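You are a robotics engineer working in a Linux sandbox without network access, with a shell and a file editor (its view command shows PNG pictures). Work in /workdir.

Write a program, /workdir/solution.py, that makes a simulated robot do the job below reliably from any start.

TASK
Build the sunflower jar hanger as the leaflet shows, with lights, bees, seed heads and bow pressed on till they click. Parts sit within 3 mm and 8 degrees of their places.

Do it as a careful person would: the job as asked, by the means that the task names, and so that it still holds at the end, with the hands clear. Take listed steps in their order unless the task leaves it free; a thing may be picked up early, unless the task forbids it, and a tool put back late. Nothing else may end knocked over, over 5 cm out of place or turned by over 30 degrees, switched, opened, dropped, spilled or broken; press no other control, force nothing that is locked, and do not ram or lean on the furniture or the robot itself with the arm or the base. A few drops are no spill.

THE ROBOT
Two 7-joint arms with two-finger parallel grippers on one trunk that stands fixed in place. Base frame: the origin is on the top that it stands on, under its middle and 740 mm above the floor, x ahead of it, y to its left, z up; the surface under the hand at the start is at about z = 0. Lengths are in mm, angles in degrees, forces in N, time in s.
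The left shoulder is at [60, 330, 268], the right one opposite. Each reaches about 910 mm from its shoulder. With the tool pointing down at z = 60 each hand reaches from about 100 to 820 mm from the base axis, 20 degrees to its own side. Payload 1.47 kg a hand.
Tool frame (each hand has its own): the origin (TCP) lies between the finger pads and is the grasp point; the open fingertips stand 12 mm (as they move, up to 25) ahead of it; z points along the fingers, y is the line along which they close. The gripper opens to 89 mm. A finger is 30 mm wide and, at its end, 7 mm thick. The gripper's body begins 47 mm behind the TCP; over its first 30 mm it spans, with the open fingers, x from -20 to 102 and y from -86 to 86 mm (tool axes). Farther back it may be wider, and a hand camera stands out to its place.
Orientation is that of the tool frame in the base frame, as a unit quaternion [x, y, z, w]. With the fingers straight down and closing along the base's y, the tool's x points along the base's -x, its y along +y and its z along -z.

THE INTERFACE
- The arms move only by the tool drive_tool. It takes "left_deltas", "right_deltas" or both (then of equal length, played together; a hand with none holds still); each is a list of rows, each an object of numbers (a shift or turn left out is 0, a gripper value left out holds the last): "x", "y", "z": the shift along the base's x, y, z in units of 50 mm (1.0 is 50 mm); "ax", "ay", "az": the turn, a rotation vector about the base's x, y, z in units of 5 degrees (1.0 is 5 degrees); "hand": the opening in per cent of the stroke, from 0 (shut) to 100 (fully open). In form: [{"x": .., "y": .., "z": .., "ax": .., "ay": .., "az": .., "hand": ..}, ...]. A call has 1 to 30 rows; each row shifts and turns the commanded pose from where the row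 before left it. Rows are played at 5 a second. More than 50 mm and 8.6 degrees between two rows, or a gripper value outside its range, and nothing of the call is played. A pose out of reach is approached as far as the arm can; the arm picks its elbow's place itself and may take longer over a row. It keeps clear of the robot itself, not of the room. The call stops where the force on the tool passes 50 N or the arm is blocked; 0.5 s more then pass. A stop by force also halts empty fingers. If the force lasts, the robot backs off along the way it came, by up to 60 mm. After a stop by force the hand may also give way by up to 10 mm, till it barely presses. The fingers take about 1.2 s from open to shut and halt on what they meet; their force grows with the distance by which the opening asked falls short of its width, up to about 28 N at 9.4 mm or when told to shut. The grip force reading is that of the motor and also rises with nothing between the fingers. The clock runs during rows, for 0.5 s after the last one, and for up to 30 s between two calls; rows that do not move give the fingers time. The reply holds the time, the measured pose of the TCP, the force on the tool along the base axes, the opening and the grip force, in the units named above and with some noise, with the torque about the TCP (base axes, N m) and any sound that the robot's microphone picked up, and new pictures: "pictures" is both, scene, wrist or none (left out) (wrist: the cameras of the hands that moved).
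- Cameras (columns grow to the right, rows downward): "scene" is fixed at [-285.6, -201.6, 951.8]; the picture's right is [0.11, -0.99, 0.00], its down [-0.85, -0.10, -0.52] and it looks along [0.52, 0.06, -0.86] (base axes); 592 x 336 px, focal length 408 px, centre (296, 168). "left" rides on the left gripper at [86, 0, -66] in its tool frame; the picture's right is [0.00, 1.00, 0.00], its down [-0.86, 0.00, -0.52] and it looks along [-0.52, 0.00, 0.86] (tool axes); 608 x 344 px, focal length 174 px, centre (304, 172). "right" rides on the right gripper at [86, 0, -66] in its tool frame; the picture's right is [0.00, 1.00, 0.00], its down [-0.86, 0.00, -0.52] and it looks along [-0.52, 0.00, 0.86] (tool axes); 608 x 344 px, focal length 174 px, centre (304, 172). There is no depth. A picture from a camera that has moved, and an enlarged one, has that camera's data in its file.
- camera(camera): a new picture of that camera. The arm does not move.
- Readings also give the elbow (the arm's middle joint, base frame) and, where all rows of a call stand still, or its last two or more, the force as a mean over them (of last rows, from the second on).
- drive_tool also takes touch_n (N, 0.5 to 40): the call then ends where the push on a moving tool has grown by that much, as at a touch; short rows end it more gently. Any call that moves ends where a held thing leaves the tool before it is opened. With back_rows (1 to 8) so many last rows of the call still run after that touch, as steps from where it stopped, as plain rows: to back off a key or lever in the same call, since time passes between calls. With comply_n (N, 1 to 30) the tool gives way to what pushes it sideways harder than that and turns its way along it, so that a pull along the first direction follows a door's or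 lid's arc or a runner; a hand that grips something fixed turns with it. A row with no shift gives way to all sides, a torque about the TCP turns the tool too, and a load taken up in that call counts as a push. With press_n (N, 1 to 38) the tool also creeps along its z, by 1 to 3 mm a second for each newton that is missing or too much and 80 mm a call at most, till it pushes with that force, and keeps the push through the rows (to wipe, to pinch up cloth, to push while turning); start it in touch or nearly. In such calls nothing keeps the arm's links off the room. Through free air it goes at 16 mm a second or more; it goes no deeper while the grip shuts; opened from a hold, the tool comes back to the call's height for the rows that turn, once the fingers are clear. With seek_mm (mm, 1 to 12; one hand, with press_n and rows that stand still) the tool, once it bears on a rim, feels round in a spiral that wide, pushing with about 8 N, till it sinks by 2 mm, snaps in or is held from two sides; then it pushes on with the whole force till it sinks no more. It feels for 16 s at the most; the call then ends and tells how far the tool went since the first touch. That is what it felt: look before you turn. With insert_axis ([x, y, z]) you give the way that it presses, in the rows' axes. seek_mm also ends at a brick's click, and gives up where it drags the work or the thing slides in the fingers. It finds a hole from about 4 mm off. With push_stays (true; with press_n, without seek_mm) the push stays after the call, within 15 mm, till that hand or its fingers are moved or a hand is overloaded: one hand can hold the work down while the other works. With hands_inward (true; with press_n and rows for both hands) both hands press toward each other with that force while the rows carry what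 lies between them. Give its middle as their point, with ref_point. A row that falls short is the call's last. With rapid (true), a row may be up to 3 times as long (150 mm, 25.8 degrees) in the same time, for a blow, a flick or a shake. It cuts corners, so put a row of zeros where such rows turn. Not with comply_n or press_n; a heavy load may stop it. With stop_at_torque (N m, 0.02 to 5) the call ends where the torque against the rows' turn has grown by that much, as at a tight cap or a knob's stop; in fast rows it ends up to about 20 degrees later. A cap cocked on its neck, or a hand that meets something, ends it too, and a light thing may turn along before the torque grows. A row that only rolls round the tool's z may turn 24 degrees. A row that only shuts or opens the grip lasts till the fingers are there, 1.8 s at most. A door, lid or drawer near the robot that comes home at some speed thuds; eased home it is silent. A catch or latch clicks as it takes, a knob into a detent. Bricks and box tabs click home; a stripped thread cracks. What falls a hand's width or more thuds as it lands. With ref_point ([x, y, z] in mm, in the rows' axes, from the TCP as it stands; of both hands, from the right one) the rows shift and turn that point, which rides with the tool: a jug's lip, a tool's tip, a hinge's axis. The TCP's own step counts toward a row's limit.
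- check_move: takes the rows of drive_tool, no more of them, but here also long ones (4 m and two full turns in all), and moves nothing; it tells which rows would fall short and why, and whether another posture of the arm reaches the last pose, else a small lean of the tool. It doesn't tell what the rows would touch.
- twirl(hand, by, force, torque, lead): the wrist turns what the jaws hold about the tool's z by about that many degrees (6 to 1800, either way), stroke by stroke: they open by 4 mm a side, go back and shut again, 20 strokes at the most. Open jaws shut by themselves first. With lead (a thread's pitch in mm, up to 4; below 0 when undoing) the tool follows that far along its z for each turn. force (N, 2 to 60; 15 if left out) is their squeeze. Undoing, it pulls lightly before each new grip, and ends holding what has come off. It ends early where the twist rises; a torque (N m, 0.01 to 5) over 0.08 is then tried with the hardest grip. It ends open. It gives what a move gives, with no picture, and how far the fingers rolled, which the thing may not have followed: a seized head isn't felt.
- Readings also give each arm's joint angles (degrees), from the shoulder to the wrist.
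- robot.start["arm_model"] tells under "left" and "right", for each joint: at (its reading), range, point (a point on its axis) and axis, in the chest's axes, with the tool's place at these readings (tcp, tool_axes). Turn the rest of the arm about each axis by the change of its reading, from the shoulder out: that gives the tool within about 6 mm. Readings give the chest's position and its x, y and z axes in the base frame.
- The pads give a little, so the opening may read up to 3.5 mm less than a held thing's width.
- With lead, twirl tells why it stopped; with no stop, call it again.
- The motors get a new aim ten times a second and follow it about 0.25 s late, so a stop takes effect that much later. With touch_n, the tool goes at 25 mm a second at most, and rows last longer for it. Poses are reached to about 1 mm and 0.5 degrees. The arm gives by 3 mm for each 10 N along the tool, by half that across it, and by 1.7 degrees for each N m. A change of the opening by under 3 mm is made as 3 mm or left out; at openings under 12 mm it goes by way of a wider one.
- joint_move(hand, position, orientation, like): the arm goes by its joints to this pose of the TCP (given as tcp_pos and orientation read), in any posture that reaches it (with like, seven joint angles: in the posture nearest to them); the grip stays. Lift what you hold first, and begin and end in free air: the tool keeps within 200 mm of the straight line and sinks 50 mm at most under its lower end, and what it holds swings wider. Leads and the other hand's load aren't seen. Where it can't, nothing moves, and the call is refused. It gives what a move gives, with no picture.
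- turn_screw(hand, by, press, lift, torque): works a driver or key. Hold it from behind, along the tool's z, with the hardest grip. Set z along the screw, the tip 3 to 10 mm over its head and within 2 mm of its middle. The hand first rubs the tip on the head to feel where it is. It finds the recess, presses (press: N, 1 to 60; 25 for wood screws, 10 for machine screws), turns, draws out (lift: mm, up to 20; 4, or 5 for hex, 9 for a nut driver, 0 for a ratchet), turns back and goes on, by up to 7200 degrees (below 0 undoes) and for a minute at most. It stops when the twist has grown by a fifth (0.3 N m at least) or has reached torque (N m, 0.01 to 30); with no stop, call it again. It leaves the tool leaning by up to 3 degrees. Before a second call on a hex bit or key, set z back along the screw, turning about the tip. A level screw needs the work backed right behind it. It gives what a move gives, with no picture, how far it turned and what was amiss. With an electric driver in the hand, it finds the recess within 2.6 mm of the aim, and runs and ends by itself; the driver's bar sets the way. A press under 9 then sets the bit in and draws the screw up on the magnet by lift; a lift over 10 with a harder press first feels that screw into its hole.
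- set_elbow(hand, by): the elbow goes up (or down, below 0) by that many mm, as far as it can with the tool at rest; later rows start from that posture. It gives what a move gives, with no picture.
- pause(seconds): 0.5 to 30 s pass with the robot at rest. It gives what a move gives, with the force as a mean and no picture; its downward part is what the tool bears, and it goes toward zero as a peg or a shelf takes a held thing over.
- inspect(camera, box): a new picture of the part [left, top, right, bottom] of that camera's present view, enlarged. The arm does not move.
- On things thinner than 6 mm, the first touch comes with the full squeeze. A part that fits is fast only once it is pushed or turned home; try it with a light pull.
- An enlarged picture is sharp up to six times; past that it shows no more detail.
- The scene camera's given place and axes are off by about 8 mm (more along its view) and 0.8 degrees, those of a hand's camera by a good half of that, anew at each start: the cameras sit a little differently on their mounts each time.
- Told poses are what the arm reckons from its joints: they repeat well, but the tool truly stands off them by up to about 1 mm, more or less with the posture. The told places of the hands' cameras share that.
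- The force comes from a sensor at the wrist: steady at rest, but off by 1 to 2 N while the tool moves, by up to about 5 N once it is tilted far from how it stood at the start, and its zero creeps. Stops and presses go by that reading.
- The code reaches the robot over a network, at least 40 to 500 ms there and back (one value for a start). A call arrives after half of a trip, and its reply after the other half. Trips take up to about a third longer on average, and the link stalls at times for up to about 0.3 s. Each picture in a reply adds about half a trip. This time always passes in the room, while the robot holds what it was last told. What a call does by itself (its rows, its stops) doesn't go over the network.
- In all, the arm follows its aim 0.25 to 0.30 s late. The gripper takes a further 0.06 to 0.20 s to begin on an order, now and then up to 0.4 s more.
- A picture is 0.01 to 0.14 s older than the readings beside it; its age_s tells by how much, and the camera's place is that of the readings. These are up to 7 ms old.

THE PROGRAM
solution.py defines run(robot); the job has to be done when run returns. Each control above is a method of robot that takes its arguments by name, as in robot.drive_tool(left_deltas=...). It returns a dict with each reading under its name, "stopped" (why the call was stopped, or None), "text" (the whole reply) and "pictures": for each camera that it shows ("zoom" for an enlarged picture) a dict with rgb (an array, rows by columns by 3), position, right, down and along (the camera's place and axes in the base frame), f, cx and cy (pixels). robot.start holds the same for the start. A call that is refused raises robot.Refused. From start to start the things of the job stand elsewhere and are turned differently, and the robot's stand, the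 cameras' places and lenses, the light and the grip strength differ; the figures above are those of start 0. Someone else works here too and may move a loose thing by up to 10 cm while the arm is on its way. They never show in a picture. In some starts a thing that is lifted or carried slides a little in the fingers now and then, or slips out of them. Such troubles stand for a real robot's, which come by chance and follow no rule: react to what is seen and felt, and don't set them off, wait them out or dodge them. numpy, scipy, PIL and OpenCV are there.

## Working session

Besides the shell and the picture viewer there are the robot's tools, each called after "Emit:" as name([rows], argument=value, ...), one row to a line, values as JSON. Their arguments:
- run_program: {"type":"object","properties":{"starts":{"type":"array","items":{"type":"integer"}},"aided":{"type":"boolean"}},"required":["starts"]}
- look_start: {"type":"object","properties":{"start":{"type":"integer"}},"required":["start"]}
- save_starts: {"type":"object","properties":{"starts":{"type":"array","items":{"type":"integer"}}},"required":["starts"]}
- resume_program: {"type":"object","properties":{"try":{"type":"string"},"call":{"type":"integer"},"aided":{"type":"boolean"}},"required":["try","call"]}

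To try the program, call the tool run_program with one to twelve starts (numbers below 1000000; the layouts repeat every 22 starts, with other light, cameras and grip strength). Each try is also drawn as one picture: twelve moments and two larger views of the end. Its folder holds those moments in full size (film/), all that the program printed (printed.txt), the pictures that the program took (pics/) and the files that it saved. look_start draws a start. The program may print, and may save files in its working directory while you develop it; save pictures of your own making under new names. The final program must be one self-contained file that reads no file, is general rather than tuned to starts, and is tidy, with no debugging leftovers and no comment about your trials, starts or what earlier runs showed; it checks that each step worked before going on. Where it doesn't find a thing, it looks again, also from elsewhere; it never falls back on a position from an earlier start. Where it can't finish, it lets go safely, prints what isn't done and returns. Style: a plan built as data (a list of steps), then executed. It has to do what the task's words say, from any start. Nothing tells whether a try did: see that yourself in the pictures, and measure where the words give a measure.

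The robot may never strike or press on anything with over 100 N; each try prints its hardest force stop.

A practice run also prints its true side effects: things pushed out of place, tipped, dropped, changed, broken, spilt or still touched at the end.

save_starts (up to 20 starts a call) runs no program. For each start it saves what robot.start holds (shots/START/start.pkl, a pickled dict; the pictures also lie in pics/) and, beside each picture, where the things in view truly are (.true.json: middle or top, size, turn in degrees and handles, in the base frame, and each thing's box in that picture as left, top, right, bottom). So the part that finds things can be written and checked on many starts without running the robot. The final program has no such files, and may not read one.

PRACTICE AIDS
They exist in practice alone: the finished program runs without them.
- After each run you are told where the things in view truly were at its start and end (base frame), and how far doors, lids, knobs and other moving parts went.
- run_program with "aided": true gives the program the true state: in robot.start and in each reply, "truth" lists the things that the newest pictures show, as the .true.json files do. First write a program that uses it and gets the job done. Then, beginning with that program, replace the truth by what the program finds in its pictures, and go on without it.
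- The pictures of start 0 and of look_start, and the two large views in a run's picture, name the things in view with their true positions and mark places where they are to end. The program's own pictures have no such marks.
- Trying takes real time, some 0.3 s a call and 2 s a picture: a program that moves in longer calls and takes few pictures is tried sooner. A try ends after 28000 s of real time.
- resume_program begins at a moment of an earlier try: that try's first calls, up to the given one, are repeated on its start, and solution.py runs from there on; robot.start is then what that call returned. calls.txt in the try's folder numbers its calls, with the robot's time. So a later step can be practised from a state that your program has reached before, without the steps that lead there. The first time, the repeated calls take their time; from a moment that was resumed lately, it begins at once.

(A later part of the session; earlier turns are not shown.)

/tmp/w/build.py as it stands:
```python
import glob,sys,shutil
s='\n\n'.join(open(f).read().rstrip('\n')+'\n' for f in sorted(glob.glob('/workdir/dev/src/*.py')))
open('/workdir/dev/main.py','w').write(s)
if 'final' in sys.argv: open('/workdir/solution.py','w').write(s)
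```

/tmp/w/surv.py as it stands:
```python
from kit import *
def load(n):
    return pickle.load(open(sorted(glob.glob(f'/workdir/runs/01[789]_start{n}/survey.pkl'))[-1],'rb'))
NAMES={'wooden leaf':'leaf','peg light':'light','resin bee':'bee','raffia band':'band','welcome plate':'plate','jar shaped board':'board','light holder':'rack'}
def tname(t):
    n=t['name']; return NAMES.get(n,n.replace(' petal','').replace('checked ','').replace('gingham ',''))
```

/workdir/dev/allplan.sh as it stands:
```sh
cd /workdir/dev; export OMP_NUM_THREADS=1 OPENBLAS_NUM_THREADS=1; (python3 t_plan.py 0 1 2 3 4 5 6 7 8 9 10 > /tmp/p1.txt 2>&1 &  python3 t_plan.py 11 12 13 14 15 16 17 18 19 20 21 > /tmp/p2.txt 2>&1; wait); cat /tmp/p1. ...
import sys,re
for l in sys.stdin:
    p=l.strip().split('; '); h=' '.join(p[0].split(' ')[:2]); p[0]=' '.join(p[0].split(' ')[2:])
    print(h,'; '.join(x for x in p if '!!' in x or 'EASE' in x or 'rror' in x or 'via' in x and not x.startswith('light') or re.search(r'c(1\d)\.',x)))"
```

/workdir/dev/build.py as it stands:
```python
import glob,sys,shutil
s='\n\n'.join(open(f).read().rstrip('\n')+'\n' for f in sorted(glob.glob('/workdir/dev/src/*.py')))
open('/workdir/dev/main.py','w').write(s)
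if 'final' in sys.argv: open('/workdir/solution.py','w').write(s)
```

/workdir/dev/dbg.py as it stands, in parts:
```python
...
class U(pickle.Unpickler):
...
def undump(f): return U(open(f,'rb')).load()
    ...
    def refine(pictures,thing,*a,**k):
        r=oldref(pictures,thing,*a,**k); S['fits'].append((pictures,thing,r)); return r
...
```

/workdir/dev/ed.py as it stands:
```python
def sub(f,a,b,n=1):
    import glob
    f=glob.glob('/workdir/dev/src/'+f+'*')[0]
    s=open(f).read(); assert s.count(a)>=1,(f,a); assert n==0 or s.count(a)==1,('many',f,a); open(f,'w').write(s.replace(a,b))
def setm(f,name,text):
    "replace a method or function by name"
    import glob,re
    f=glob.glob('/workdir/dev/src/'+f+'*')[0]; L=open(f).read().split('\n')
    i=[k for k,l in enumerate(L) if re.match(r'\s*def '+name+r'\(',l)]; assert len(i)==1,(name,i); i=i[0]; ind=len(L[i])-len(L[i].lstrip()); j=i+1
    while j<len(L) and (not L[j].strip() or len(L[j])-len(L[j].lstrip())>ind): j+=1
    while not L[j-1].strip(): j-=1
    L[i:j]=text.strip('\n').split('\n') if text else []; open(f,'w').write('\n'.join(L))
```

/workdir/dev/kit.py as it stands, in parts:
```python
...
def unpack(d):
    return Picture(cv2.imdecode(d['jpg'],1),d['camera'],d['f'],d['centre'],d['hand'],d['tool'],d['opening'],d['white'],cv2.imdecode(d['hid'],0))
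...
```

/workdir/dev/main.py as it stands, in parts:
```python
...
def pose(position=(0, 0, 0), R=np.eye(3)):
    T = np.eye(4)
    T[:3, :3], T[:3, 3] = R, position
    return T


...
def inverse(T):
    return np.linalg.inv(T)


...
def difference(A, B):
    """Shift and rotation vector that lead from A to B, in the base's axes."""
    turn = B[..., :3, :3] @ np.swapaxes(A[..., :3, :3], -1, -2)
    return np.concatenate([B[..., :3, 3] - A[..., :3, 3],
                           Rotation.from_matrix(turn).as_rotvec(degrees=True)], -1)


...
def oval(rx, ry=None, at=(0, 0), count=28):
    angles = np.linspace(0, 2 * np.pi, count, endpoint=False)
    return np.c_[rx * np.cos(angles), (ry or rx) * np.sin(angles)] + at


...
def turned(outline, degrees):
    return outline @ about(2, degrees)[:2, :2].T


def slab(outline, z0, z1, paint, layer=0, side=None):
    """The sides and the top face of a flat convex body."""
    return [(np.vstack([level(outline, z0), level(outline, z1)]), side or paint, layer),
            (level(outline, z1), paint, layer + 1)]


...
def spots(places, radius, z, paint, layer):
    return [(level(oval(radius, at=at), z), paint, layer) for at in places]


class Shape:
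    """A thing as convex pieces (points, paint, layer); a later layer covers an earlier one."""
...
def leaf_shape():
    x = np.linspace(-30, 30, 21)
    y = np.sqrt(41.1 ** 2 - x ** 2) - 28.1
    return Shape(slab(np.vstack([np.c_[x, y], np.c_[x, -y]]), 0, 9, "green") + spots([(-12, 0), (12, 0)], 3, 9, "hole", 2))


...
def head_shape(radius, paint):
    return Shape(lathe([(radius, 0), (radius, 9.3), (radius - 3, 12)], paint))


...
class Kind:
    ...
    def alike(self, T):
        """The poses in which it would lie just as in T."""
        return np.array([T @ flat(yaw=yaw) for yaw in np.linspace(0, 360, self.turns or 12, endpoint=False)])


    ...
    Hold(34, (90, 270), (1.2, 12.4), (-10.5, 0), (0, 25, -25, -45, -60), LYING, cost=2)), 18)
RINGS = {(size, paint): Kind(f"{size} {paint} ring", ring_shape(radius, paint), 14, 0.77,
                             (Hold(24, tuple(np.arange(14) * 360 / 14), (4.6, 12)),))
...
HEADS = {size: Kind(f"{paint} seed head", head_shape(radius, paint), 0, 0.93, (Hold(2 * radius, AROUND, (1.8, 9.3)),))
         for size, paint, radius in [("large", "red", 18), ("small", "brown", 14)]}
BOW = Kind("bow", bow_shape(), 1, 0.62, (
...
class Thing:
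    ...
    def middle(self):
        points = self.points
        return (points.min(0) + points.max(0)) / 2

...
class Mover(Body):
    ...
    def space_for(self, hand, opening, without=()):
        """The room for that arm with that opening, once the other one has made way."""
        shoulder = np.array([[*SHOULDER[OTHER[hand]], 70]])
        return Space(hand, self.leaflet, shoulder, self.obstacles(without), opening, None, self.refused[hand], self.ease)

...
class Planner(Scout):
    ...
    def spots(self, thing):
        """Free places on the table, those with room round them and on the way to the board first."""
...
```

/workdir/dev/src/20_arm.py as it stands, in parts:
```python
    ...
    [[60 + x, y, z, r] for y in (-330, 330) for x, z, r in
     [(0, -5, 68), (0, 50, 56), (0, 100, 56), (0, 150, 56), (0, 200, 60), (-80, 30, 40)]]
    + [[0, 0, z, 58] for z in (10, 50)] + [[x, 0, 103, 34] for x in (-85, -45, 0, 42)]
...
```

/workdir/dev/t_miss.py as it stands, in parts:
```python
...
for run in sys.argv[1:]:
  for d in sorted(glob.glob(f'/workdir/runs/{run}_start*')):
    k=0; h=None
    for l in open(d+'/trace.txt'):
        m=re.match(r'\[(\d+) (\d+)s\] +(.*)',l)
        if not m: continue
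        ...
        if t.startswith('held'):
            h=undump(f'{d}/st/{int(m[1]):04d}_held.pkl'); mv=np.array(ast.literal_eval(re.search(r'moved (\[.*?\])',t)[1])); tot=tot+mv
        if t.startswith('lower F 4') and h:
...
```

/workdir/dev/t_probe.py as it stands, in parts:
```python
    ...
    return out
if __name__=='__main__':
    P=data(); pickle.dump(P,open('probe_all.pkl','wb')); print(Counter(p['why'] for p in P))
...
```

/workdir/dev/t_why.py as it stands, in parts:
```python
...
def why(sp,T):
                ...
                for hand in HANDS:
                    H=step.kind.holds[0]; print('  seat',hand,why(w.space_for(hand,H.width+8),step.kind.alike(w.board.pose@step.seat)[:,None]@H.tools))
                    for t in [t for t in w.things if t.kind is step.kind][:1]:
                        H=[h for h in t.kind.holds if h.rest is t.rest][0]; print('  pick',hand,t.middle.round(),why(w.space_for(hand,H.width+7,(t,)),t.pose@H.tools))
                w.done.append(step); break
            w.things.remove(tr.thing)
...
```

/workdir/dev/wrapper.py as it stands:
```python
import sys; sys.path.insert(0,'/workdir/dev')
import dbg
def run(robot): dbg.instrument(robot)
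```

Emit:
run_program(starts=[9,16], aided=true)

```text
start 9: the program ran to its end; ended at 982 s after 747 calls; force stops 0; side effects: none; picture: runs/029_start9/film.png
truly, at the start (base frame, mm): jar shaped board middle [384.0, -215.0, 27.0], turned -81.0 degrees; wooden leaf middle [167.0, -199.0, 5.0], turned 89.0 degrees; wooden leaf middle [298.0, -611.0, 5.0], turned 147.0 degrees; wooden leaf middle [518.0, -537.0, 5.0], turned -19.0 degrees; large orange petal ring middle [251.0, -755.0, 6.0], turned 25.0 degrees; large yellow petal ring middle [222.0, -482.0, 6.0], turned -67.0 degrees; small orange petal ring middle [623.0, -672.0, 6.0], turned 179.0 degrees; small yellow petal ring middle [602.0, -492.0, 6.0], turned -175.0 degrees; raffia band middle [289.0, 21.0, 6.0], turned -97.0 degrees; welcome plate middle [299.0, 93.0, 5.0], turned 5.0 degrees; peg light middle [182.0, 102.0, 6.0], turned -137.0 degrees; peg light middle [229.0, 139.0, 6.0], turned -145.0 degrees; peg light middle [287.0, 323.0, 6.0], turned -134.0 degrees; peg light middle [218.0, -102.0, 6.0], turned 135.0 degrees; peg light middle [419.0, 31.0, 6.0], turned 40.0 degrees; resin bee middle [552.0, 88.0, 7.0], turned 60.0 degrees
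truly, at the end (base frame, mm): jar shaped board middle [376.0, -217.0, 27.0], turned -78.0 degrees; wooden leaf middle [329.0, -271.0, 17.0], turned 117.0 degrees; wooden leaf middle [455.0, -279.0, 17.0], turned 122.0 degrees; wooden leaf middle [425.0, -343.0, 17.0], turned -16.0 degrees; large orange petal ring middle [251.0, -755.0, 6.0], turned 25.0 degrees; large yellow petal ring middle [222.0, -482.0, 6.0], turned -67.0 degrees; small orange petal ring middle [366.0, -320.0, 28.0], turned -156.0 degrees; small yellow petal ring middle [365.0, -320.0, 40.0], turned -168.0 degrees; raffia band middle [349.0, -90.0, 18.0], turned -78.0 degrees; welcome plate middle [299.0, 93.0, 5.0], turned 5.0 degrees; peg light middle [182.0, 102.0, 6.0], turned -137.0 degrees; peg light middle [229.0, 139.0, 6.0], turned -145.0 degrees; peg light middle [287.0, 323.0, 6.0], turned -134.0 degrees; peg light middle [449.0, -154.0, 21.0], turned 72.0 degrees; peg light middle [474.0, -242.0, 21.0], turned 145.0 degrees; resin bee middle [377.0, -154.0, 20.0], turned 102.0 degrees

start 16: the program ran to its end; ended at 1020 s after 733 calls; force stops 0; side effects: none; picture: runs/029_start16/film.png
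truly, at the start (base frame, mm): jar shaped board middle [321.0, -202.0, 27.0], turned 88.0 degrees; wooden leaf middle [180.0, -511.0, 5.0], turned 86.0 degrees; wooden leaf middle [478.0, -305.0, 5.0], turned -163.0 degrees; wooden leaf middle [289.0, -428.0, 5.0], turned -4.0 degrees; large orange petal ring middle [305.0, -525.0, 6.0], turned -93.0 degrees; large yellow petal ring middle [414.0, -478.0, 6.0], turned 96.0 degrees; small orange petal ring middle [489.0, -710.0, 6.0], turned 121.0 degrees; small yellow petal ring middle [600.0, -476.0, 6.0], turned -16.0 degrees; raffia band middle [323.0, 30.0, 6.0], turned 85.0 degrees; welcome plate middle [581.0, 260.0, 5.0], turned -115.0 degrees; peg light middle [192.0, 105.0, 6.0], turned 163.0 degrees; peg light middle [479.0, 78.0, 6.0], turned 110.0 degrees; peg light middle [435.0, 62.0, 6.0], turned -176.0 degrees; peg light middle [224.0, 267.0, 6.0], turned 144.0 degrees; peg light middle [491.0, -129.0, 6.0], turned 27.0 degrees; resin bee middle [458.0, 335.0, 7.0], turned 125.0 degrees
truly, at the end (base frame, mm): jar shaped board middle [311.0, -203.0, 27.0], turned 85.0 degrees; wooden leaf middle [372.0, -165.0, 17.0], turned 100.0 degrees; wooden leaf middle [253.0, -121.0, 17.0], turned -75.0 degrees; wooden leaf middle [300.0, -68.0, 17.0], turned 147.0 degrees; large orange petal ring middle [305.0, -525.0, 6.0], turned -93.0 degrees; large yellow petal ring middle [414.0, -478.0, 6.0], turned 96.0 degrees; small orange petal ring middle [351.0, -107.0, 28.0], turned -147.0 degrees; small yellow petal ring middle [351.0, -107.0, 40.0], turned -5.0 degrees; raffia band middle [300.0, -333.0, 18.0], turned 85.0 degrees; welcome plate middle [581.0, 260.0, 5.0], turned -115.0 degrees; peg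 light middle [192.0, 105.0, 6.0], turned 163.0 degrees; peg light middle [224.0, -151.0, 21.0], turned 40.0 degrees; peg light middle [435.0, 62.0, 6.0], turned -176.0 degrees; peg light middle [224.0, 267.0, 6.0], turned 144.0 degrees; peg light middle [223.0, -243.0, 21.0], turned -50.0 degrees; resin bee middle [458.0, 335.0, 7.0], turned 125.0 degrees
```

```bash
cd /workdir; for s in 9 16; do sed -E 's/ +/ /g; s/the call |the tool //g' runs/029_start$s/seek.txt | awk '/slid/{printf " %s",$0; next}{printf "\n%s",substr($0,1,190)}' | grep -v -- "left \(-\?[0-9.]*\) -> \1 .* 0s"; done
```

```text
leaf 1 seek [ 0.9 -1.3] left 8.6 -> -0.5 moved [-1.3 0.4] turn 0.3 F [0.2 0.1 0.6] 5s stopped in row 3 (right hand): it sank and bears again, or is held from two sides; the commanded pose is  slid [0.1, -0.0, -0.1, 0.6, -0.3, 0.0]
leaf 1 comply [-0.3 0.9] left 8.3 -> 8.3 moved [0.2 0.5] turn 0.5 F [0.5 1.1 3.6] 3s t: 118.2
left_tcp_pos: [114.9, 535.0, 588.3]
left_orientation: [-0.075, 0.997, 0.002, -0.001]
left_wrist_force: [0.0, -0.1, -0.8]
left_mean force: [-0  slid [-0.4, 0.1, -0.2, -0.1, -0.3, -0.1]
leaf 2 seek [-1.6 0.2] left 8.4 -> -0.6 moved [-0.4 0. ] turn 0.3 F [-0.1 0.2 0.9] 4s stopped in row 3 (right hand): it sank and bears again, or is held from two sides; the commanded pose is  slid [-0.3, -0.1, 0.2, 0.4, 0.1, 0.0]
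leaf 3 seek [ 1.4 -0.8] left 8.4 -> -1.1 moved [-2. 2.5] turn 0.1 F [-0.5 0.2 0. ] 5s stopped in row 3 (left hand): it sank and bears again, or is held from two sides; the commanded pose is   slid [0.1, -0.1, -0.1, 0.3, -0.1, 0.1]
raffia band seek [ 0.2 -1.6] left 16.8 -> 0.3 moved [0.6 2.4] turn 0.1 F [-0.4 0.3 0. ] 6s stopped in row 3 (left hand): it sank and bears again, or is held from two sides; the commanded pos  slid [0.2, -0.1, -0.1, 0.0, 0.2, 0.2]
bee 1 seek [-1.2 -1. ] left 5.7 -> 1.0 moved [0. 1.6] turn 0.1 F [ 2.2 -1.1 3.5] 17s t: 424.8
left_tcp_pos: [386.8, -152.7, 39.9]
left_orientation: [0.653, 0.757, 0.002, 0.002]
left_wrist_force: [2.2, -1.1, 3.5]
left_mean force: [-0.61  slid [0.3, -0.0, -0.2, 0.3, 0.7, -0.2]
light 1 seek [ 1.3 -1. ] left 7.7 -> 1.0 moved [-1.9 2.4] turn 0.4 F [1.9 3.3 4.4] 18s t: 533.2
left_tcp_pos: [455.9, -153.7, 44.8]
left_orientation: [-0.088, 0.996, -0.003, 0.01]
left_wrist_force: [1.9, 3.3, 4.4]
left_mean force: [-0.4,  slid [0.3, -0.3, -0.2, 0.1, 1.0, -0.0]
light 1 seek [-1.6 -0.2] left 6.0 -> 1.2 moved [-0.3 2.9] turn 0.7 F [0.9 2.1 4.2] 18s t: 559.2
left_tcp_pos: [455.6, -156.1, 44.7]
left_orientation: [-0.095, 0.995, 0.001, 0.018]
left_wrist_force: [0.9, 2.1, 4.2]
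left_mean force: [-0.23  slid [0.5, 0.2, -0.0, 0.0, 0.8, -0.0]
light 1 comply [0.6 0.6] left 6.7 -> 1.1 moved [ 0.3 -0.5] turn 0.2 F [0.5 0.1 3.8] 3s t: 569.7
left_tcp_pos: [452.5, -156.0, 44.7]
left_orientation: [-0.106, 0.994, -0.002, 0.022]
left_wrist_force: [0.5, 0.1, 3.8]
left_mean force: [-0.2
light 2 seek [ 0.7 -1.4] left 5.9 -> 1.1 moved [1.9 3.2] turn 0.6 F [0.9 1.9 3.8] 18s t: 672.9
left_tcp_pos: [478.8, -247.1, 44.1]
left_orientation: [-0.354, 0.935, 0.003, 0.005]
left_wrist_force: [0.9, 1.9, 3.8]
left_mean force: [-0.23  slid [0.3, 0.1, -0.0, -0.1, 0.5, -0.0]
light 2 seek [-1.5 0.5] left 6.1 -> 1.1 moved [ 0.3 -0.8] turn 0.6 F [ 0.2 -0.4 0.6] 3s stopped in row 3 (left hand): it sank and bears again, or is held from two sides; the commanded pose i  slid [-0.1, -0.4, -0.0, -0.1, 0.1, -0.0]
small orange ring seek [-0.6 -1.5] left 30.1 -> -0.8 moved [ 1.7 -0.3] turn 0.3 F [0. 0.2 0.7] 7s stopped in row 3 (right hand): it sank and bears again, or is held from two sides; the comma  slid [-0.5, -0.2, 0.0, -0.2, 0.4, 0.1]
small orange ring seek [-1.2 1.1] left 30.4 -> -0.6 moved [ 0.8 -1.2] turn 0.4 F [0. 0.5 0.5] 7s stopped in row 3 (right hand): it sank and bears again, or is held from two sides; the comman  slid [0.7, -0.1, -0.5, 0.2, 0.3, 0.0]
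small orange ring comply [-0.8 0.5] left 30.1 -> 8.5 moved [-0.2 0. ] turn 0.3 F [ 0.2 0.5 -0.1] 3s t: 781.4
left_tcp_pos: [115.1, 535.1, 588.0]
left_orientation: [0.998, -0.07, 0.001, -0.001]
left_wrist_force: [0.1, 0.0, -0.1]
left_mean force: [0.22  slid [-0.3, 0.1, 0.1, -0.0, 0.3, 0.0]
small yellow ring seek [-0.4 1.5] left 18.2 -> -0.7 moved [-0.8 -2.3] turn 0.5 F [-0.3 0.2 0.9] 6s stopped in row 3 (right hand): it sank and bears again, or is held from two sides; the comm  slid [-0.9, -0.4, -0.1, -0.1, -0.1, 0.1]
small yellow ring seek [-0.5 -1.5] left 18.3 -> -0.9 moved [0. 0.5] turn 0.2 F [-0.1 0.8 1.2] 5s stopped in row 3 (right hand): it sank and bears again, or is held from two sides; the comman  slid [0.8, 0.2, 0.3, 0.1, 0.3, 0.0]
brown seed head seek [-0.6 1.5] left 6.1 -> 0.4 moved [ 0.3 -1.3] turn 0.7 F [0.8 0.4 0.4] 3s stopped in row 3 (right hand): it sank and bears again, or is held from two sides; the commanded
bow seek [-1.2 1.1] left 5.2 -> 1.7 moved [0.7 1.4] turn 0.7 F [-1.6 -3.6 7.1] 17s t: 953.3
left_tcp_pos: [114.8, 535.3, 587.9]
left_orientation: [0.998, -0.07, 0.001, -0.001]
left_wrist_force: [0.3, -0.3, -0.4]
left_mean force: [0.3  slid [-0.2, -0.0, -0.0, -0.1, -0.1, -0.0]

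leaf 1 seek [ 0.9 -1.3] left 7.1 -> -2.4 moved [1. 1.3] turn 1.4 F [0.8 1.2 2.4] 18s t: 121.1
left_tcp_pos: [115.0, 535.7, 588.0]
left_orientation: [-0.132, 0.991, 0.002, -0.001]
left_wrist_force: [-0.2, -0.1, 0.0]
left_mean force: [-0  slid [-0.3, 0.0, -1.6, -0.0, -0.6, 1.2]
leaf 3 seek [0.4 1.6] left 8.1 -> -0.8 moved [-1.7 -2.2] turn 0.3 F [-0.1 -0.1 0.6] 5s stopped in row 3 (right hand): it sank and bears again, or is held from two sides; the commanded pose i  slid [-0.7, 0.1, -0.2, 0.1, -0.4, -0.0]
leaf 3 seek [0.3 1.6] left 8.2 -> -0.8 moved [-1.5 -1.5] turn 0.3 F [-0.1 -0.2 0.8] 5s stopped in row 3 (right hand): it sank and bears again, or is held from two sides; the commanded pose i  slid [0.2, -0.2, 0.0, 0.2, -0.2, 0.1]
leaf 3 comply [-0.3 0.8] left 7.8 -> -0.7 moved [ 0. -0.8] turn 0.2 F [1. 1.2 2.8] 3s t: 259.8
left_tcp_pos: [115.0, 535.7, 588.0]
left_orientation: [-0.132, 0.991, 0.002, -0.001]
left_wrist_force: [-0.4, 0.0, 0.1]
left_mean force: [-0.
raffia band seek [-1.4 -0.7] left 16.6 -> 0.2 moved [-0.5 -0. ] turn 0.4 F [-0.2 0.5 1.3] 4s stopped in row 3 (right hand): it sank and bears again, or is held from two sides; the commanded   slid [0.0, 0.2, -0.3, -0.1, -0.1, -0.0]
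light 1 seek [1.3 1. ] left 7.4 -> 0.7 moved [-3.2 -0.7] turn 0.3 F [-0.8 -0.2 1.1] 5s stopped in row 3 (left hand): it sank and bears again, or is held from two sides; the commanded pose is  slid [0.3, 0.0, -0.1, -0.1, 0.8, 0.0]
light 2 seek [-0.7 1.4] left 6.4 -> 1.0 moved [ 0.4 -0. ] turn 0.2 F [-0.2 0.2 1. ] 3s stopped in row 3 (left hand): it sank and bears again, or is held from two sides; the commanded pose is  slid [0.4, 0.1, 0.3, 0.1, -0.0, 0.0]
light 2 seek [ 0.2 -1.6] left 7.3 -> 0.4 moved [-2.5 2.3] turn 0.8 F [2.4 0.9 3.7] 18s t: 623.9
left_tcp_pos: [228.0, -160.5, 44.5]
left_orientation: [0.279, 0.96, -0.007, 0.004]
left_wrist_force: [2.4, 0.9, 3.7]
left_mean force: [-0.42,  slid [0.1, 0.1, -0.1, 0.2, 0.8, -0.0]
small orange ring seek [ 1.2 -1. ] left 30.3 -> -0.9 moved [-2.6 1.1] turn 0.4 F [-0.7 -0.3 1.2] 7s stopped in row 3 (right hand): it sank and bears again, or is held from two sides; the com  slid [0.1, 0.4, -0.1, -0.1, 0.5, 0.3]
small orange ring seek [ 1.6 -0.2] left 30.3 -> -0.8 moved [-1.1 1. ] turn 0.9 F [-0.3 0.2 1.1] 7s stopped in row 3 (right hand): it sank and bears again, or is held from two sides; the comm  slid [0.2, -0.2, 0.0, 0.3, 0.9, 1.2]
small yellow ring seek [ 1.5 -0.5] left 18.2 -> -1.0 moved [-3.1 -0.3] turn 0.2 F [-0.1 0.4 1.3] 6s stopped in row 3 (right hand): it sank and bears again, or is held from two sides; the com  slid [0.1, 0.3, -0.1, 0.1, 0.3, -0.4]
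small yellow ring seek [ 0.9 -1.3] left 18.1 -> -1.0 moved [-1. 1.] turn 0.3 F [-0.1 0.3 1.2] 5s stopped in row 3 (right hand): it sank and bears again, or is held from two sides; the comman  slid [-0.2, -0.3, -0.3, -0.0, -0.1, -0.0]
brown seed head seek [1.2 1.1] left 7.4 -> 1.2 moved [-2. -1.4] turn 0.8 F [-0.1 0.1 1. ] 4s stopped in row 3 (right hand): it sank and bears again, or is held from two sides; the commanded   slid [0.1, -0.3, -0.4, -0.1, -0.7, -0.2]
brown seed head seek [ 0.2 -1.6] left 5.7 -> 1.5 moved [-1.6 2.9] turn 0.8 F [-2.1 -4.5 7.5] 17s t: 870.8
left_tcp_pos: [115.7, 535.5, 588.1]
left_orientation: [0.854, -0.519, 0.0, 0.001]
left_wrist_force: [-0.6, -0.4, 0.2]
left_mean force: [-0.5,  slid [-0.2, -0.2, -0.3, 0.1, -0.3, -0.1]
brown seed head comply [-0.1 -0.9] left 5.5 -> 1.8 moved [0.3 0.3] turn 0.5 F [-0.9 0.1 4.4] 3s t: 881.9
left_tcp_pos: [115.7, 535.5, 588.1]
left_orientation: [0.854, -0.519, 0.0, 0.001]
left_wrist_force: [-0.4, -0.7, 0.3]
left_mean force: [-0.48
bow seek [-1.6 0.1] left 4.1 -> 1.1 moved [ 3.6 -1.1] turn 0.6 F [-3.2 -3.6 4.9] 17s t: 959.3
left_tcp_pos: [259.7, -334.7, 55.1]
left_orientation: [0.028, 1.0, 0.0, -0.008]
left_wrist_force: [-3.2, -3.6, 4.9]
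left_mean force: [-0.99,   slid [0.0, -0.3, 0.0, 0.1, 0.0, -0.2]
bow seek [-1.6 0. ] left 5.7 -> 0.9 moved [ 3.3 -1. ] turn 0.9 F [ 1.4 -2.8 3.3] 17s t: 985.5
left_tcp_pos: [260.2, -330.8, 54.9]
left_orientation: [0.041, 0.999, 0.003, 0.0]
left_wrist_force: [1.4, -2.8, 3.3]
left_mean force: [-0.63,   slid [0.3, 0.2, 0.2, 0.1, 0.1, 0.1]
```

```bash
cd /workdir; cp dev/wrapper.py solution.py; cd dev; cat > t_dim.py <<'E'
from dbg import *
import re
from collections import defaultdict
R=defaultdict(list)
for run in ('024','026','029'):
  for d in sorted(glob.glob(f'/workdir/runs/{run}_start*')):
    k=0
    for l in open(d+'/trace.txt'):
        m=re.match(r'\[(\d+) (\d+)s\] +(.*)',l)
        if not m: continue
        if m[3].startswith('picked'): k=1
        if m[3].startswith('held') and k:
            k=0; h=undump(f'{d}/st/{int(m[1]):04d}_held.pkl'); R[h['guess'].kind.name].append(h)
def ev(name,shape,n=30):
    out=[]
    for h in R[name][:n]:
        p=replace(unpack(h['pics'][0]),gloom=0.3); g=Thing(replace(h['guess'].kind,shape=shape),h['guess'].pose)
        t,q=refine([p],g,[2,2,1,2,2,2],(3,1.5,0.7)); out.append([*difference(inverse(p.tool)@g.pose,inverse(p.tool)@t.pose)[:5],q])
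    out=np.array(out); return f'x {out[:,0].mean():.2f}±{out[:,0].std():.2f} z {out[:,2].mean():.2f}±{out[:,2].std():.2f} pitch {out[:,4].mean():.2f}±{out[:,4].std():.2f} q {out[:,5].mean():.3f}'
def leaf(L=30,W=13,hole=3,H=9):
    x=np.linspace(-L,L,21); r=(L*L+W*W)/2/W; y=np.sqrt(r*r-x*x)-(r-W)
    return Shape(slab(np.vstack([np.c_[x,y],np.c_[x,-y]]),0,H,'green')+spots([(-12,0),(12,0)],hole,H,'hole',2))
def ring(radius,paint,hub=12,T=3,hole=3.4):
    petal = radius * np.array([[0, 0], [0.7605, -0.1736], [0.9, -0.1], [1, 0], [0.9, 0.1], [0.7605, 0.1736]])
    pieces = [piece for k in range(14) for piece in slab(turned(petal, k * 360 / 14), 0, T, paint)]
    return Shape(pieces + slab(oval(hub), T, 12, paint, 2) + spots([(0, 0)], hole, 12, "hole", 4))
if __name__=='__main__':
  for a in ({},dict(L=29.6),dict(W=12.8),dict(W=12.85,L=29.7),dict(hole=2.8),dict(H=8.7)): print('leaf',a,ev('leaf',leaf(**a)))
  for size,paint,r in [("large", "orange", 48), ("large", "yellow", 40),("small", "orange", 36), ("small", "yellow", 29)]:
    for a in (dict(radius=r),dict(radius=r-.3),dict(radius=r,hub=11.8)): print(size,paint,a,ev(f'{size} {paint} ring',ring(paint=paint,**a)))
  for paint,r in (('red',18),('brown',14)):
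    for dr in (0,.1): print(paint,dr,ev(paint+' seed head',head_shape(r+dr,paint)))
E
python3 t_dim.py
```

```text
leaf {} x -0.69±0.85 z 0.91±0.48 pitch -0.01±0.20 q 0.954
leaf {'L': 29.6} x -0.32±0.86 z 0.53±0.51 pitch -0.28±0.18 q 0.956
leaf {'W': 12.8} x -0.09±0.85 z 0.30±0.47 pitch 0.23±0.20 q 0.955
leaf {'W': 12.85, 'L': 29.7} x -0.00±0.85 z 0.21±0.50 pitch -0.05±0.17 q 0.956
leaf {'hole': 2.8} x -0.69±0.86 z 0.92±0.46 pitch 0.02±0.24 q 0.953
leaf {'H': 8.7} x -0.39±0.83 z 0.30±0.46 pitch 0.14±0.19 q 0.955
large orange {'radius': 48} x -0.42±0.39 z 0.85±0.30 pitch 0.24±0.09 q 1.086
large orange {'radius': 47.7} x 0.08±0.39 z 0.32±0.30 pitch 0.23±0.09 q 1.085
large orange {'radius': 48, 'hub': 11.8} x -0.41±0.39 z 0.83±0.29 pitch 0.19±0.10 q 1.085
large yellow {'radius': 40} x -0.67±0.60 z 0.51±0.28 pitch 0.17±0.14 q 0.937
large yellow {'radius': 39.7} x -0.07±0.59 z -0.13±0.29 pitch 0.17±0.14 q 0.935
large yellow {'radius': 40, 'hub': 11.8} x -0.63±0.59 z 0.47±0.26 pitch 0.08±0.13 q 0.937
small orange {'radius': 36} x -0.61±0.61 z 0.78±0.35 pitch 0.28±0.10 q 1.094
small orange {'radius': 35.7} x 0.04±0.62 z 0.09±0.33 pitch 0.28±0.10 q 1.095
small orange {'radius': 36, 'hub': 11.8} x -0.58±0.61 z 0.75±0.36 pitch 0.20±0.12 q 1.093
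small yellow {'radius': 29} x -0.52±1.13 z 0.91±0.29 pitch 0.42±0.54 q 0.959
small yellow {'radius': 28.7} x 0.23±1.11 z 0.09±0.29 pitch 0.41±0.59 q 0.957
small yellow {'radius': 29, 'hub': 11.8} x -0.44±1.10 z 0.83±0.27 pitch 0.31±0.55 q 0.960
red 0 x 0.64±1.31 z 0.01±0.62 pitch 0.27±0.92 q 0.775
red 0.1 x 0.47±1.40 z 0.08±0.34 pitch 0.17±0.56 q 0.763
brown 0 x -0.25±0.93 z -0.40±0.26 pitch -0.24±0.34 q 0.896
brown 0.1 x -0.51±0.86 z -0.15±0.27 pitch -0.01±0.38 q 0.893
```

```bash
cd /workdir/dev; python3 t_probe2.py; python3 - <<'E'
from ed import *
sub('10','''    x = np.linspace(-30, 30, 21)
    y = np.sqrt(41.1 ** 2 - x ** 2) - 28.1
''','''    x = np.linspace(-29.7, 29.7, 21)
    y = np.sqrt(40.75 ** 2 - x ** 2) - 27.9
''')
sub('10','''[("large", "orange", 48), ("large", "yellow", 40),
                                     ("small", "orange", 36), ("small", "yellow", 29)]''','''[("large", "orange", 47.6), ("large", "yellow", 39.7),
                                     ("small", "orange", 35.7), ("small", "yellow", 28.7)]''')
sub('10','("small", "brown", 14)]','("small", "brown", 14.1)]')
E
cat t_probe.py | head -40
```

```text
236 1640
(236, 34, 4) 34
[[-2.0, 0.0, 3.0, 68.0], [19.0, 0.0, 57.0, 67.0], [7.0, 0.0, 57.0, 68.0], [7.0, 0.0, 139.0, 59.0], [-16.0, 0.0, 119.0, 62.0], [3.0, 0.0, 143.0, 54.0]] [-0.   0.  -0.2  0.   0.   0.   0.  -0.   0.  -0.   3.5]
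hit [-10.2  -4.7  -0.9   1.4   3.9   7.6  13.9  25.2] free [-30. -20. -19. -13. -10. -10. -10.  -9.  -9.  -9.  -8.  -7.]
[[-3.0, 0.0, 3.0, 69.0], [25.0, 0.0, 59.0, 60.0], [12.0, 0.0, 63.0, 67.0], [9.0, 0.0, 141.0, 58.0], [-14.0, 0.0, 126.0, 64.0], [-1.0, 0.0, 188.0, 61.0]] [-66.8   1.1  -2.8   3.7   1.6   0.2  -0.5   0.   -2.1   0.    6.1]
hit [-8.3 -3.6 -1.1  1.   3.1  6.7  8.2 11.5] free [-13.  -6.  -6.  -5.  -5.  -5.  -4.  -4.  -4.  -4.  -4.  -4.]
from t_ref import *
from collections import Counter
def data():
    P=sum((pickle.load(open(f,'rb')) for f in sorted(glob.glob('/workdir/runs/028_start*/probe.pkl'))),[]); out=[]
    for p in P:
        m=re.search(r'\(row (\d+): ([^;]*);',p['text']); k=int(m[1]) if m else 31; p['why']=m[2] if m else 'none'
        q=p['q']; T=p['T'].copy(); Q=[q]
        for i in range(min(k,30)):
            T=pose(T[:3,3]+p['d'][:3],twist(p['d'])[:3,:3]@T[:3,:3]); q=follow(p['hand'],q,T,1)[0]; Q.append(q)
        p['Q']=np.array(Q); p['k']=k; out.append(p)
    return out
if __name__=='__main__':
    P=data(); pickle.dump(P,open('probe_all.pkl','wb')); print(Counter(p['why'] for p in P))
    S={}
    for p in P:
        if 'meet' in p['why'] or 'itself' in p['why']:
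            g=gaps(dict(p,q=(p['Q'][-1]+p['Q'][-2])/2)); k=min(g,key=lambda k:g[k][0]); b=g[k][1]+(12 if k=='self' else 5)
            S.setdefault((p['why'][-12:],k,'link' if b<18 else 'finger' if b<24 or b>=40 else 'body' if b<37 else 'cam'),[]).append(g[k][0])
    for k,v in sorted(S.items()): print(k,len(v),np.percentile(v,[0,10,50,90,100]).round())
```

```bash
cd /workdir/dev; python3 - <<'E'
from ed import *
sub('20','''     [(0, -5, 68), (0, 50, 56), (0, 100, 56), (0, 150, 56), (0, 200, 60), (-80, 30, 40)]]''','''     [(-2, 3, 75), (20, 58, 73), (8, 100, 68), (8, 140, 66), (0, 190, 66), (-80, 30, 40)]]''')
E
python3 build.py; time bash allplan.sh
```

```text
0 10s !!bee 3 NONE ([[254.0, 129.0]]); EASE0.0 press light 3 l t8; !!light 5 NONE ([]); EASE0.0 press brown seed head l t8
1 13s EASE bee 3 c8.9; EASE0.0 press bee 3 l t8; light 5: via(light l c10.1 tilt25 [525. 155.]->[515. 149.])
2 12s welcome plate: via(light l c6.9 tilt25 [229. 128.]->[ 87. -127.])
3 13s EASE bee 3 c16.0; bee 3: via(bee r c16.0 tilt27 [ 176. -341.]->[ 147. -211.])
4 19s 
5 10s leaf 3 r c10.5 tilt27
6 11s leaf 3 r c11.6 tilt42; welcome plate: via(light l c5.2 tilt25 [558. 85.]->[576. 233.])
7 12s leaf 3: via(leaf l c12.6 tilt14 [ 176. -316.]->[ 122. -136.]); welcome plate: via(light l c7.8 tilt25 [515. 277.]->[625. 205.]); bee 3: via(bee l c12.4 tilt27 [679. 88.]->[538. 83.])
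8 10s 
9 10s 
10 10s !!bee 3 NONE ([[215.0, 174.0]]); EASE0.0 press light 5 l t8
11 15s EASE0.0 press bee 3 r t8; light 5: via(light l c10.9 tilt25 [189. 29.]->[140. -31.]); EASE0.0 press light 5 l t8
12 11s leaf 3: via(leaf r c17.2 tilt27 [ 177. -366.]->[ 245. -545.]); EASE0.0 press light 3 l t15
13 13s !!leaf 3 NONE ([[142.0, -260.0]])
14 11s leaf 3 r c10.5 tilt42
15 11s EASE light 5 c12.1
16 11s 
17 12s 
18 10s leaf 3: via(leaf r c10.9 tilt27 [101. 31.]->[244. 35.]); welcome plate: via(light l c8.4 tilt25 [224. 523.]->[104. 577.]); !!bee 3 NONE ([[441.0, 572.0]])
19 14s 
20 11s EASE0.0 press light 3 l t15
21 12s !!leaf 3 NONE ([[141.0, -267.0]])
real	2m11.744s
user	4m20.280s
sys	0m0.195s
```

```bash
cd /workdir/dev; export OMP_NUM_THREADS=1; python3 t_why.py 0 10 13 18 21
```

```text
0 bee 3 seat [ 128. -270.   12.] board yaw -131
  seat left [y49 t27 hand prob-12 arm rob20] [y-131 t42 hand prob-14 arm th21]
  pick left [254. 129.   7.] ok 10/12 c0.1
  seat right [y49 t27 hand prob-12 arm th21] [y-131 t42 hand prob-14 arm cam21]
  pick right [254. 129.   7.] ok 11/12 c0.0
0 light 5 seat [ 160. -215.    4.] board yaw -131
  seat left ok 41/72 c0.0
  seat right ok 30/72 c0.8
10 bee 3 seat [ 192. -346.   12.] board yaw -95
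  seat left [y-95 t42 hand rob-22 arm th21] [y-95 t28 hand rob-24 arm th21]
  pick left [215. 174.   7.] ok 9/12 c0.4
  seat right [y85 t42 hand rob-15 arm own-14] [y85 t28 hand rob-19 arm own8]
  pick right [215. 174.   7.] ok 10/12 c0.0
13 leaf 3 seat [ 285. -234.   12.] board yaw -90
  seat left ok 9/12 c0.0
  pick left [ 142. -260.    5.] [y-66 t42 hand rob-13 arm cam-0] [y-66 t28 hand rob-22 arm th21]
  seat right ok 12/12 c0.7
  pick right [ 142. -260.    5.] [y-66 t42 hand rob-13 arm cam1] [y-66 t28 hand rob-22 arm rob5]
18 bee 3 seat [164. 327.  12.] board yaw -173
  seat left [y7 t27 hand prob-8 arm th21] [y7 t14 hand rob-9 arm own-9]
  pick left [441. 572.   7.] ok 12/12 c0.0
  seat right [y7 t27 hand prob-8 arm rob-0] [y7 t14 hand rob-9 arm rob7]
  pick right [441. 572.   7.] no IK
21 leaf 3 seat [ 298. -252.   12.] board yaw -90
  seat left ok 9/12 c0.0
  pick left [ 141. -267.    5.] [y58 t27 hand prob-3 arm th21] [y-122 t42 hand rob-6 arm th21]
  seat right ok 12/12 c0.6
  pick right [ 141. -267.    5.] [y58 t27 hand prob-3 arm th21] [y-122 t42 hand rob-6 arm th21]
```

```bash
cd /workdir/dev; python3 - <<'E'
s=open('t_why.py').read()
s=s.replace("""                    H=step.kind.holds[0]; print('  seat',hand,why(w.space_for(hand,H.width+8),step.kind.alike(w.board.pose@step.seat)[:,None]@H.tools))
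""","""                    for H in [h for h in step.kind.holds if h.rest is UPRIGHT]: print('  seat',hand,H.width,why(w.space_for(hand,H.width+8),step.kind.alike(w.board.pose@step.seat)[:,None]@H.tools))
""").replace("""                        H=[h for h in t.kind.holds if h.rest is t.rest][0]; print('  pick',hand,t.middle.round(),why(w.space_for(hand,H.width+7,(t,)),t.pose@H.tools))
""","""                        for H in [h for h in t.kind.holds if h.rest is t.rest]: print('  pick',hand,H.width,t.middle.round(),why(w.space_for(hand,H.width+7,(t,)),t.pose@H.tools))
""")
open('t_why.py','w').write(s)
E
export OMP_NUM_THREADS=1; python3 t_why.py 13 21 | grep -v seat; python3 t_why.py 0 10 18 | grep -v pick
```

```text
  pick left 26 [ 142. -260.    5.] [y-66 t42 hand rob-13 arm cam-0] [y-66 t28 hand rob-22 arm th21]
  pick left 60 [ 142. -260.    5.] [y24 t27 hand prob-4 arm th21] [y-156 t42 hand prob-4 arm th21]
  pick right 26 [ 142. -260.    5.] [y-66 t42 hand rob-13 arm cam1] [y-66 t28 hand rob-22 arm rob5]
  pick right 60 [ 142. -260.    5.] [y24 t27 hand prob-4 arm th21] [y-156 t42 hand prob-4 arm th21]
  pick left 26 [ 141. -267.    5.] [y58 t27 hand prob-3 arm th21] [y-122 t42 hand rob-6 arm th21]
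  pick left 60 [ 141. -267.    5.] [y148 t28 hand rob-48 arm rob-40] [y-32 t27 hand rob-49 arm rob12]
  pick right 26 [ 141. -267.    5.] [y58 t27 hand prob-3 arm th21] [y-122 t42 hand rob-6 arm th21]
  pick right 60 [ 141. -267.    5.] [y148 t42 hand rob-38 arm th21] [y148 t28 hand rob-48 arm own0]
0 bee 3 seat [ 128. -270.   12.] board yaw -131
  seat left 19 [y49 t27 hand prob-12 arm rob20] [y-131 t42 hand prob-14 arm th21]
  seat left 31 [y-66 t42 hand prob-28 arm cam4] [y164 t42 hand rob-30 arm rob13]
  seat right 19 [y49 t27 hand prob-12 arm th21] [y-131 t42 hand prob-14 arm cam21]
  seat right 31 [y-66 t42 hand prob-28 arm own-17] [y164 t42 hand rob-30 arm own19]
0 light 5 seat [ 160. -215.    4.] board yaw -131
  seat left 13 ok 41/72 c0.0
  seat right 13 ok 30/72 c0.8
10 bee 3 seat [ 192. -346.   12.] board yaw -95
  seat left 19 [y-95 t42 hand rob-22 arm th21] [y-95 t28 hand rob-24 arm th21]
  seat left 31 ok 4/36 c0.1
  seat right 19 [y85 t42 hand rob-15 arm own-14] [y85 t28 hand rob-19 arm own8]
  seat right 31 ok 8/36 c1.0
18 bee 3 seat [164. 327.  12.] board yaw -173
  seat left 19 [y7 t27 hand prob-8 arm th21] [y7 t14 hand rob-9 arm own-9]
  seat left 31 [y122 t42 hand prob-20 arm rob-15] [y122 t28 hand rob-22 arm rob-14]
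  seat right 19 [y7 t27 hand prob-8 arm rob-0] [y7 t14 hand rob-9 arm rob7]
  seat right 31 [y122 t42 hand prob-20 arm th21] [y122 t28 hand rob-22 arm rob-9]
```

Emit:
look_start(start=13)

```text
t: 0.0
left_tcp_pos: [462.0, 31.9, 297.0]
left_orientation: [-0.001, 1.0, 0.0, 0.001]
left_wrist_force: [0.0, 0.0, 0.0]
left_torque: [0.0, 0.0, 0.0]
left_grip_width: 88.8
left_grip_force: 0.1
left_joint angles: [26.2, 4.1, 10.8, 100.8, -0.8, 75.0, -142.8]
left_elbow: [121.2, 289.0, 556.9]
right_tcp_pos: [344.5, -308.9, 343.8]
right_orientation: [0.0, 1.0, 0.0, 0.0]
right_wrist_force: [0.0, 0.0, 0.0]
right_torque: [0.0, 0.0, 0.0]
right_grip_width: 88.8
right_grip_force: 0.1
right_joint angles: [66.4, -53.3, -36.1, 128.6, -28.4, 97.7, -141.3]
right_elbow: [5.1, -535.1, 476.8]
chest position: [0.0, 0.1, 268.0]
chest axes: [[1.0, 0.0, 0.0], [0.0, 1.0, 0.0], [0.0, 0.0, 1.0]]
head pan, tilt: [-16.2, 58.5]
pictures: runs/030_start13/pics/000_scene.png, runs/030_start13/pics/000_right.png, runs/030_start13/pics/000_left.png
```

View /workdir/runs/030_start13/pics/000_scene.png

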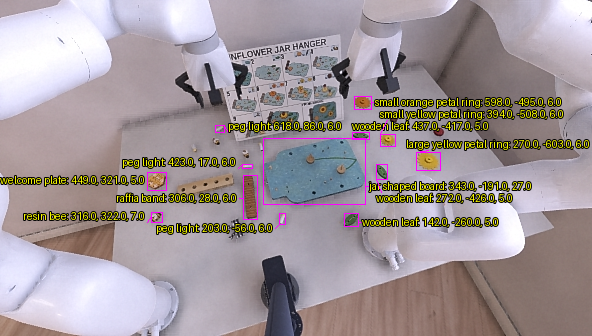

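```bash
cd /workdir; ls -d runs/02[0-69]_start* | wc -l; for d in runs/02[0-69]_start*; do awk -v d=$d '/STEP/{s=$4" "$5" "$6} /picked/{p=$0} /TROUBLE Dropped/{print d, $1,$2, s, $5,$6,$7,$8}' $d/trace.txt; done; grep -h -B1 "left the tool" runs/02[0-69]_start*/log.txt | cut -c1-210; grep -c picked runs/02[0-69]_start*/trace.txt | awk -F: '{s+=$2}END{print s" picks"}'
```

```text
34
runs/021_start5 [1160 1500s] light 3 real the light is no
runs/024_start16 [1046 1352s] bow real 1371 the part slipped out
runs/024_start16 [1058 1369s] bow real 1371 the part slipped out
runs/024_start5 [470 627s] light 1 real the light is no
runs/024_start5 [490 661s] light 1 real the light is no
runs/024_start5 [1086 1519s] bow real 1533 the part slipped out
runs/024_start5 [1111 1550s] bow real 1533 the part slipped out
runs/024_start5 [1140 1584s] bow real 1533 the part slipped out
runs/024_start5 [1169 1616s] bow real 1533 the part slipped out
runs/024_start5 [1200 1655s] bow real 1533 the part slipped out
runs/026_start10 [960 1088s] bee 3 real the bee is no
runs/026_start18 [256 321s] welcome plate real the light is no
runs/026_start2 [1215 1503s] bow real 1536 the bow is no
runs/026_start3 [593 744s] light 3 real the part slipped out
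1161 1503.6 pause {'seconds': 2}  
1162 1504.3 drive_tool {'right_deltas': (2, {'z': 0.28})} [439.9, -334.7, 65.8] q [23.7, -1.2, -26.6, 150.3, 15.2, 27.7, -76.3] F [0.5, -1.0, -0.7] w 0.0 stopped in row 1 (right hand): the held thing left the t
--
1045 1350.2 drive_tool {'right_deltas': (4, {'x': -0.002, 'y': -0.002, 'z': -0.034, 'ax': -0.006, 'ay': -0.03, 'az': 0.006}), 'touch_n': 4} [252.1, 92.0, 34.5] q [60.3, 16.8, 7.8, 133.3, -33.4, 28.3, -84.4] F [
1046 1352.5 drive_tool {'right_deltas': (1, {'hand': 16.873})} [251.0, 92.1, 34.2] q [60.4, 16.8, 7.9, 133.3, -33.4, 28.3, -84.3] F [-0.3, 0.5, 0.8] w 21.5 stopped in row 1 (right hand): the held thing left the
--
1057 1366.5 drive_tool {'right_deltas': (4, {'x': -0.002, 'y': -0.003, 'z': -0.036, 'ax': 0.005, 'ay': 0.003, 'az': -0.012}), 'touch_n': 4} [247.8, 94.6, 34.0] q [58.7, 16.9, 9.6, 133.6, -33.7, 27.5, -87.3] F [
1058 1368.6 drive_tool {'right_deltas': (1, {'hand': 16.873})} [247.0, 94.8, 33.9] q [58.8, 16.9, 9.6, 133.6, -33.7, 27.5, -87.1] F [-0.5, -0.1, 0.9] w 16.3 stopped in row 1 (right hand): the held thing left th
--
465 620.4 joint_move {'hand': 'left', 'position': [499.8, 147.7, 71.1], 'like': [40.8, 21.0, -2.9, 123.0, -51.6, 55.0, 31.6]} [500.1, 147.4, 71.4] q [40.4, 20.9, -2.5, 123.0, -51.9, 54.9, 31.7] F [0.0, -0.3, 0.
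466 623.0 joint_move {'hand': 'left', 'position': [501.0, 117.8, 87.4], 'like': [50.8, 33.8, -1.5, 110.0, -58.8, 79.3, 145.2]} [500.7, 128.9, 77.3] q [45.5, 21.6, -3.9, 123.2, -58.4, 56.7, 114.1] F [0.2, -1.2, 
--
485 655.0 joint_move {'hand': 'left', 'position': [478.8, 200.7, 75.9], 'like': [50.0, 18.0, -16.2, 127.7, -44.7, 56.0, 39.4]} [479.2, 200.9, 75.6] q [47.4, 18.1, -13.5, 127.3, -45.3, 56.8, 39.8] F [0.2, -0.3, 
486 657.1 joint_move {'hand': 'left', 'position': [501.4, 118.5, 87.4], 'like': [69.6, 35.8, -23.4, 111.0, -48.9, 70.7, 139.9]} [493.0, 159.2, 77.6] q [56.8, 19.5, -19.9, 126.5, -48.6, 51.5, 97.2] F [-1.7, -2.4
--
1085 1517.4 drive_tool {'left_deltas': (1, {'hand': 16.873})} [583.8, 293.5, 31.6] q [-10.7, 28.2, 15.4, 115.4, -12.4, 38.0, 47.2] F [-0.8, -0.2, 0.7] w 16.4  
1086 1519.1 drive_tool {'left_deltas': (4, {'z': 0.3})} [583.6, 292.8, 91.1] q [-11.8, 21.4, 17.0, 114.1, -8.9, 45.8, 44.7] F [-0.7, -0.3, 0.5] w 15.6 stopped in row 4 (left hand): the held thing left the tool;
--
1110 1548.2 drive_tool {'left_deltas': (1, {'hand': 16.873})} [578.9, 289.0, 31.2] q [-3.5, 26.7, 8.2, 117.0, -5.7, 36.5, 40.7] F [-0.4, 0.1, 0.3] w 15.6  
1111 1550.0 drive_tool {'left_deltas': (4, {'z': 0.3})} [579.0, 288.7, 91.8] q [-4.0, 19.7, 9.0, 115.7, -3.8, 44.6, 39.5] F [-0.7, 0.0, 0.7] w 14.8 stopped in row 4 (left hand): the held thing left the tool; th
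--
1139 1583.2 drive_tool {'left_deltas': (1, {'hand': 16.873})} [571.6, 281.6, 31.3] q [5.6, 25.6, -0.2, 118.3, 0.3, 36.1, -148.4] F [-0.8, 0.2, 0.9] w 15.6  
1140 1584.5 drive_tool {'left_deltas': (4, {'z': 0.3})} [571.5, 281.7, 80.4] q [5.2, 19.7, 0.2, 117.6, 0.0, 42.7, -148.3] F [-0.4, 0.0, 0.2] w 14.4 stopped in row 4 (left hand): the held thing left the tool; th
--
1168 1615.1 drive_tool {'left_deltas': (1, {'hand': 16.873})} [574.2, 282.2, 31.2] q [10.9, 26.1, -5.7, 117.8, 4.2, 36.2, -149.7] F [-0.6, -0.1, 0.7] w 16.0  
1169 1616.4 drive_tool {'left_deltas': (4, {'z': 0.3})} [574.2, 282.3, 72.3] q [10.9, 21.1, -5.8, 117.3, 3.1, 41.6, -148.9] F [-0.4, -0.1, 0.2] w 14.8 stopped in row 3 (left hand): the held thing left the tool;
--
1199 1653.9 drive_tool {'left_deltas': (1, {'hand': 16.873})} [577.3, 280.3, 31.0] q [-5.3, 27.0, 11.2, 116.9, -9.3, 37.0, 41.9] F [-0.5, -0.1, 0.8] w 15.2  
1200 1655.2 drive_tool {'left_deltas': (4, {'z': 0.3})} [577.0, 279.8, 84.7] q [-6.3, 20.5, 12.5, 116.2, -6.7, 43.7, 40.0] F [-0.3, -0.2, 0.7] w 15.6 stopped in row 4 (left hand): the held thing left the tool; 
--
956 1083.3 drive_tool {'left_deltas': (1, {'z': -0.126})} [193.1, -342.0, 61.1] q [73.3, 40.0, 5.8, 99.0, 14.2, 16.2, 149.8] F [-0.2, -0.4, 0.4] w 18.8  
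957 1084.7 drive_tool {'left_deltas': (3, {'z': 0.266})} [192.7, -342.0, 100.3] q [74.2, 35.6, 4.5, 99.0, 13.8, 20.7, 151.0] F [-0.3, -0.3, 0.5] w 0.0 stopped in row 3 (left hand): the held thing left the tool;
--
252 317.4 drive_tool {'left_deltas': (12, {'z': -0.022}), 'touch_n': 4} [111.3, 617.0, 36.2] q [-132.1, 43.3, 36.4, 116.4, 3.3, 86.2, -151.5] F [0.0, 1.3, -2.0] w 0.0 stopped in row 3 (left hand): the force on 
253 318.4 drive_tool {'left_deltas': (4, {'z': 0.28})} [111.4, 617.3, 64.3] q [-133.3, 39.1, 38.0, 117.2, 5.3, 89.1, -151.5] F [0.1, 1.0, -3.3] w 0.0 stopped in row 3 (left hand): the held thing left the tool; 
--
1216 1505.8 pause {'seconds': 2}  
1217 1506.4 drive_tool {'right_deltas': (2, {'z': 0.159})} [380.8, -54.8, 75.6] q [30.5, 5.9, 9.9, 138.4, -1.0, 35.5, 40.6] F [0.2, 0.1, 0.2] w 0.0 stopped in row 1 (right hand): the held thing left the tool; t
--
592 742.3 drive_tool {'right_deltas': (4, {'z': 0.3})} [327.0, 168.6, 98.7] q [54.0, 27.0, 8.8, 103.0, -5.1, 50.8, 124.5] F [0.3, 0.2, 0.1] w 12.5  
593 743.6 joint_move {'hand': 'right', 'position': [327.8, 168.3, 139.1], 'like': [53.8, 23.8, 9.2, 100.8, -4.4, 56.2, 124.0]} [327.7, 168.9, 139.3] q [53.8, 23.8, 9.1, 100.7, -4.3, 56.2, 124.0] F [0.3, -0.1, 0
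507 picksawk: fatal: cannot open file `runs/022_start9/trace.txt' for reading: No such file or directory
awk: fatal: cannot open file `runs/023_start9/trace.txt' for reading: No such file or directory
```

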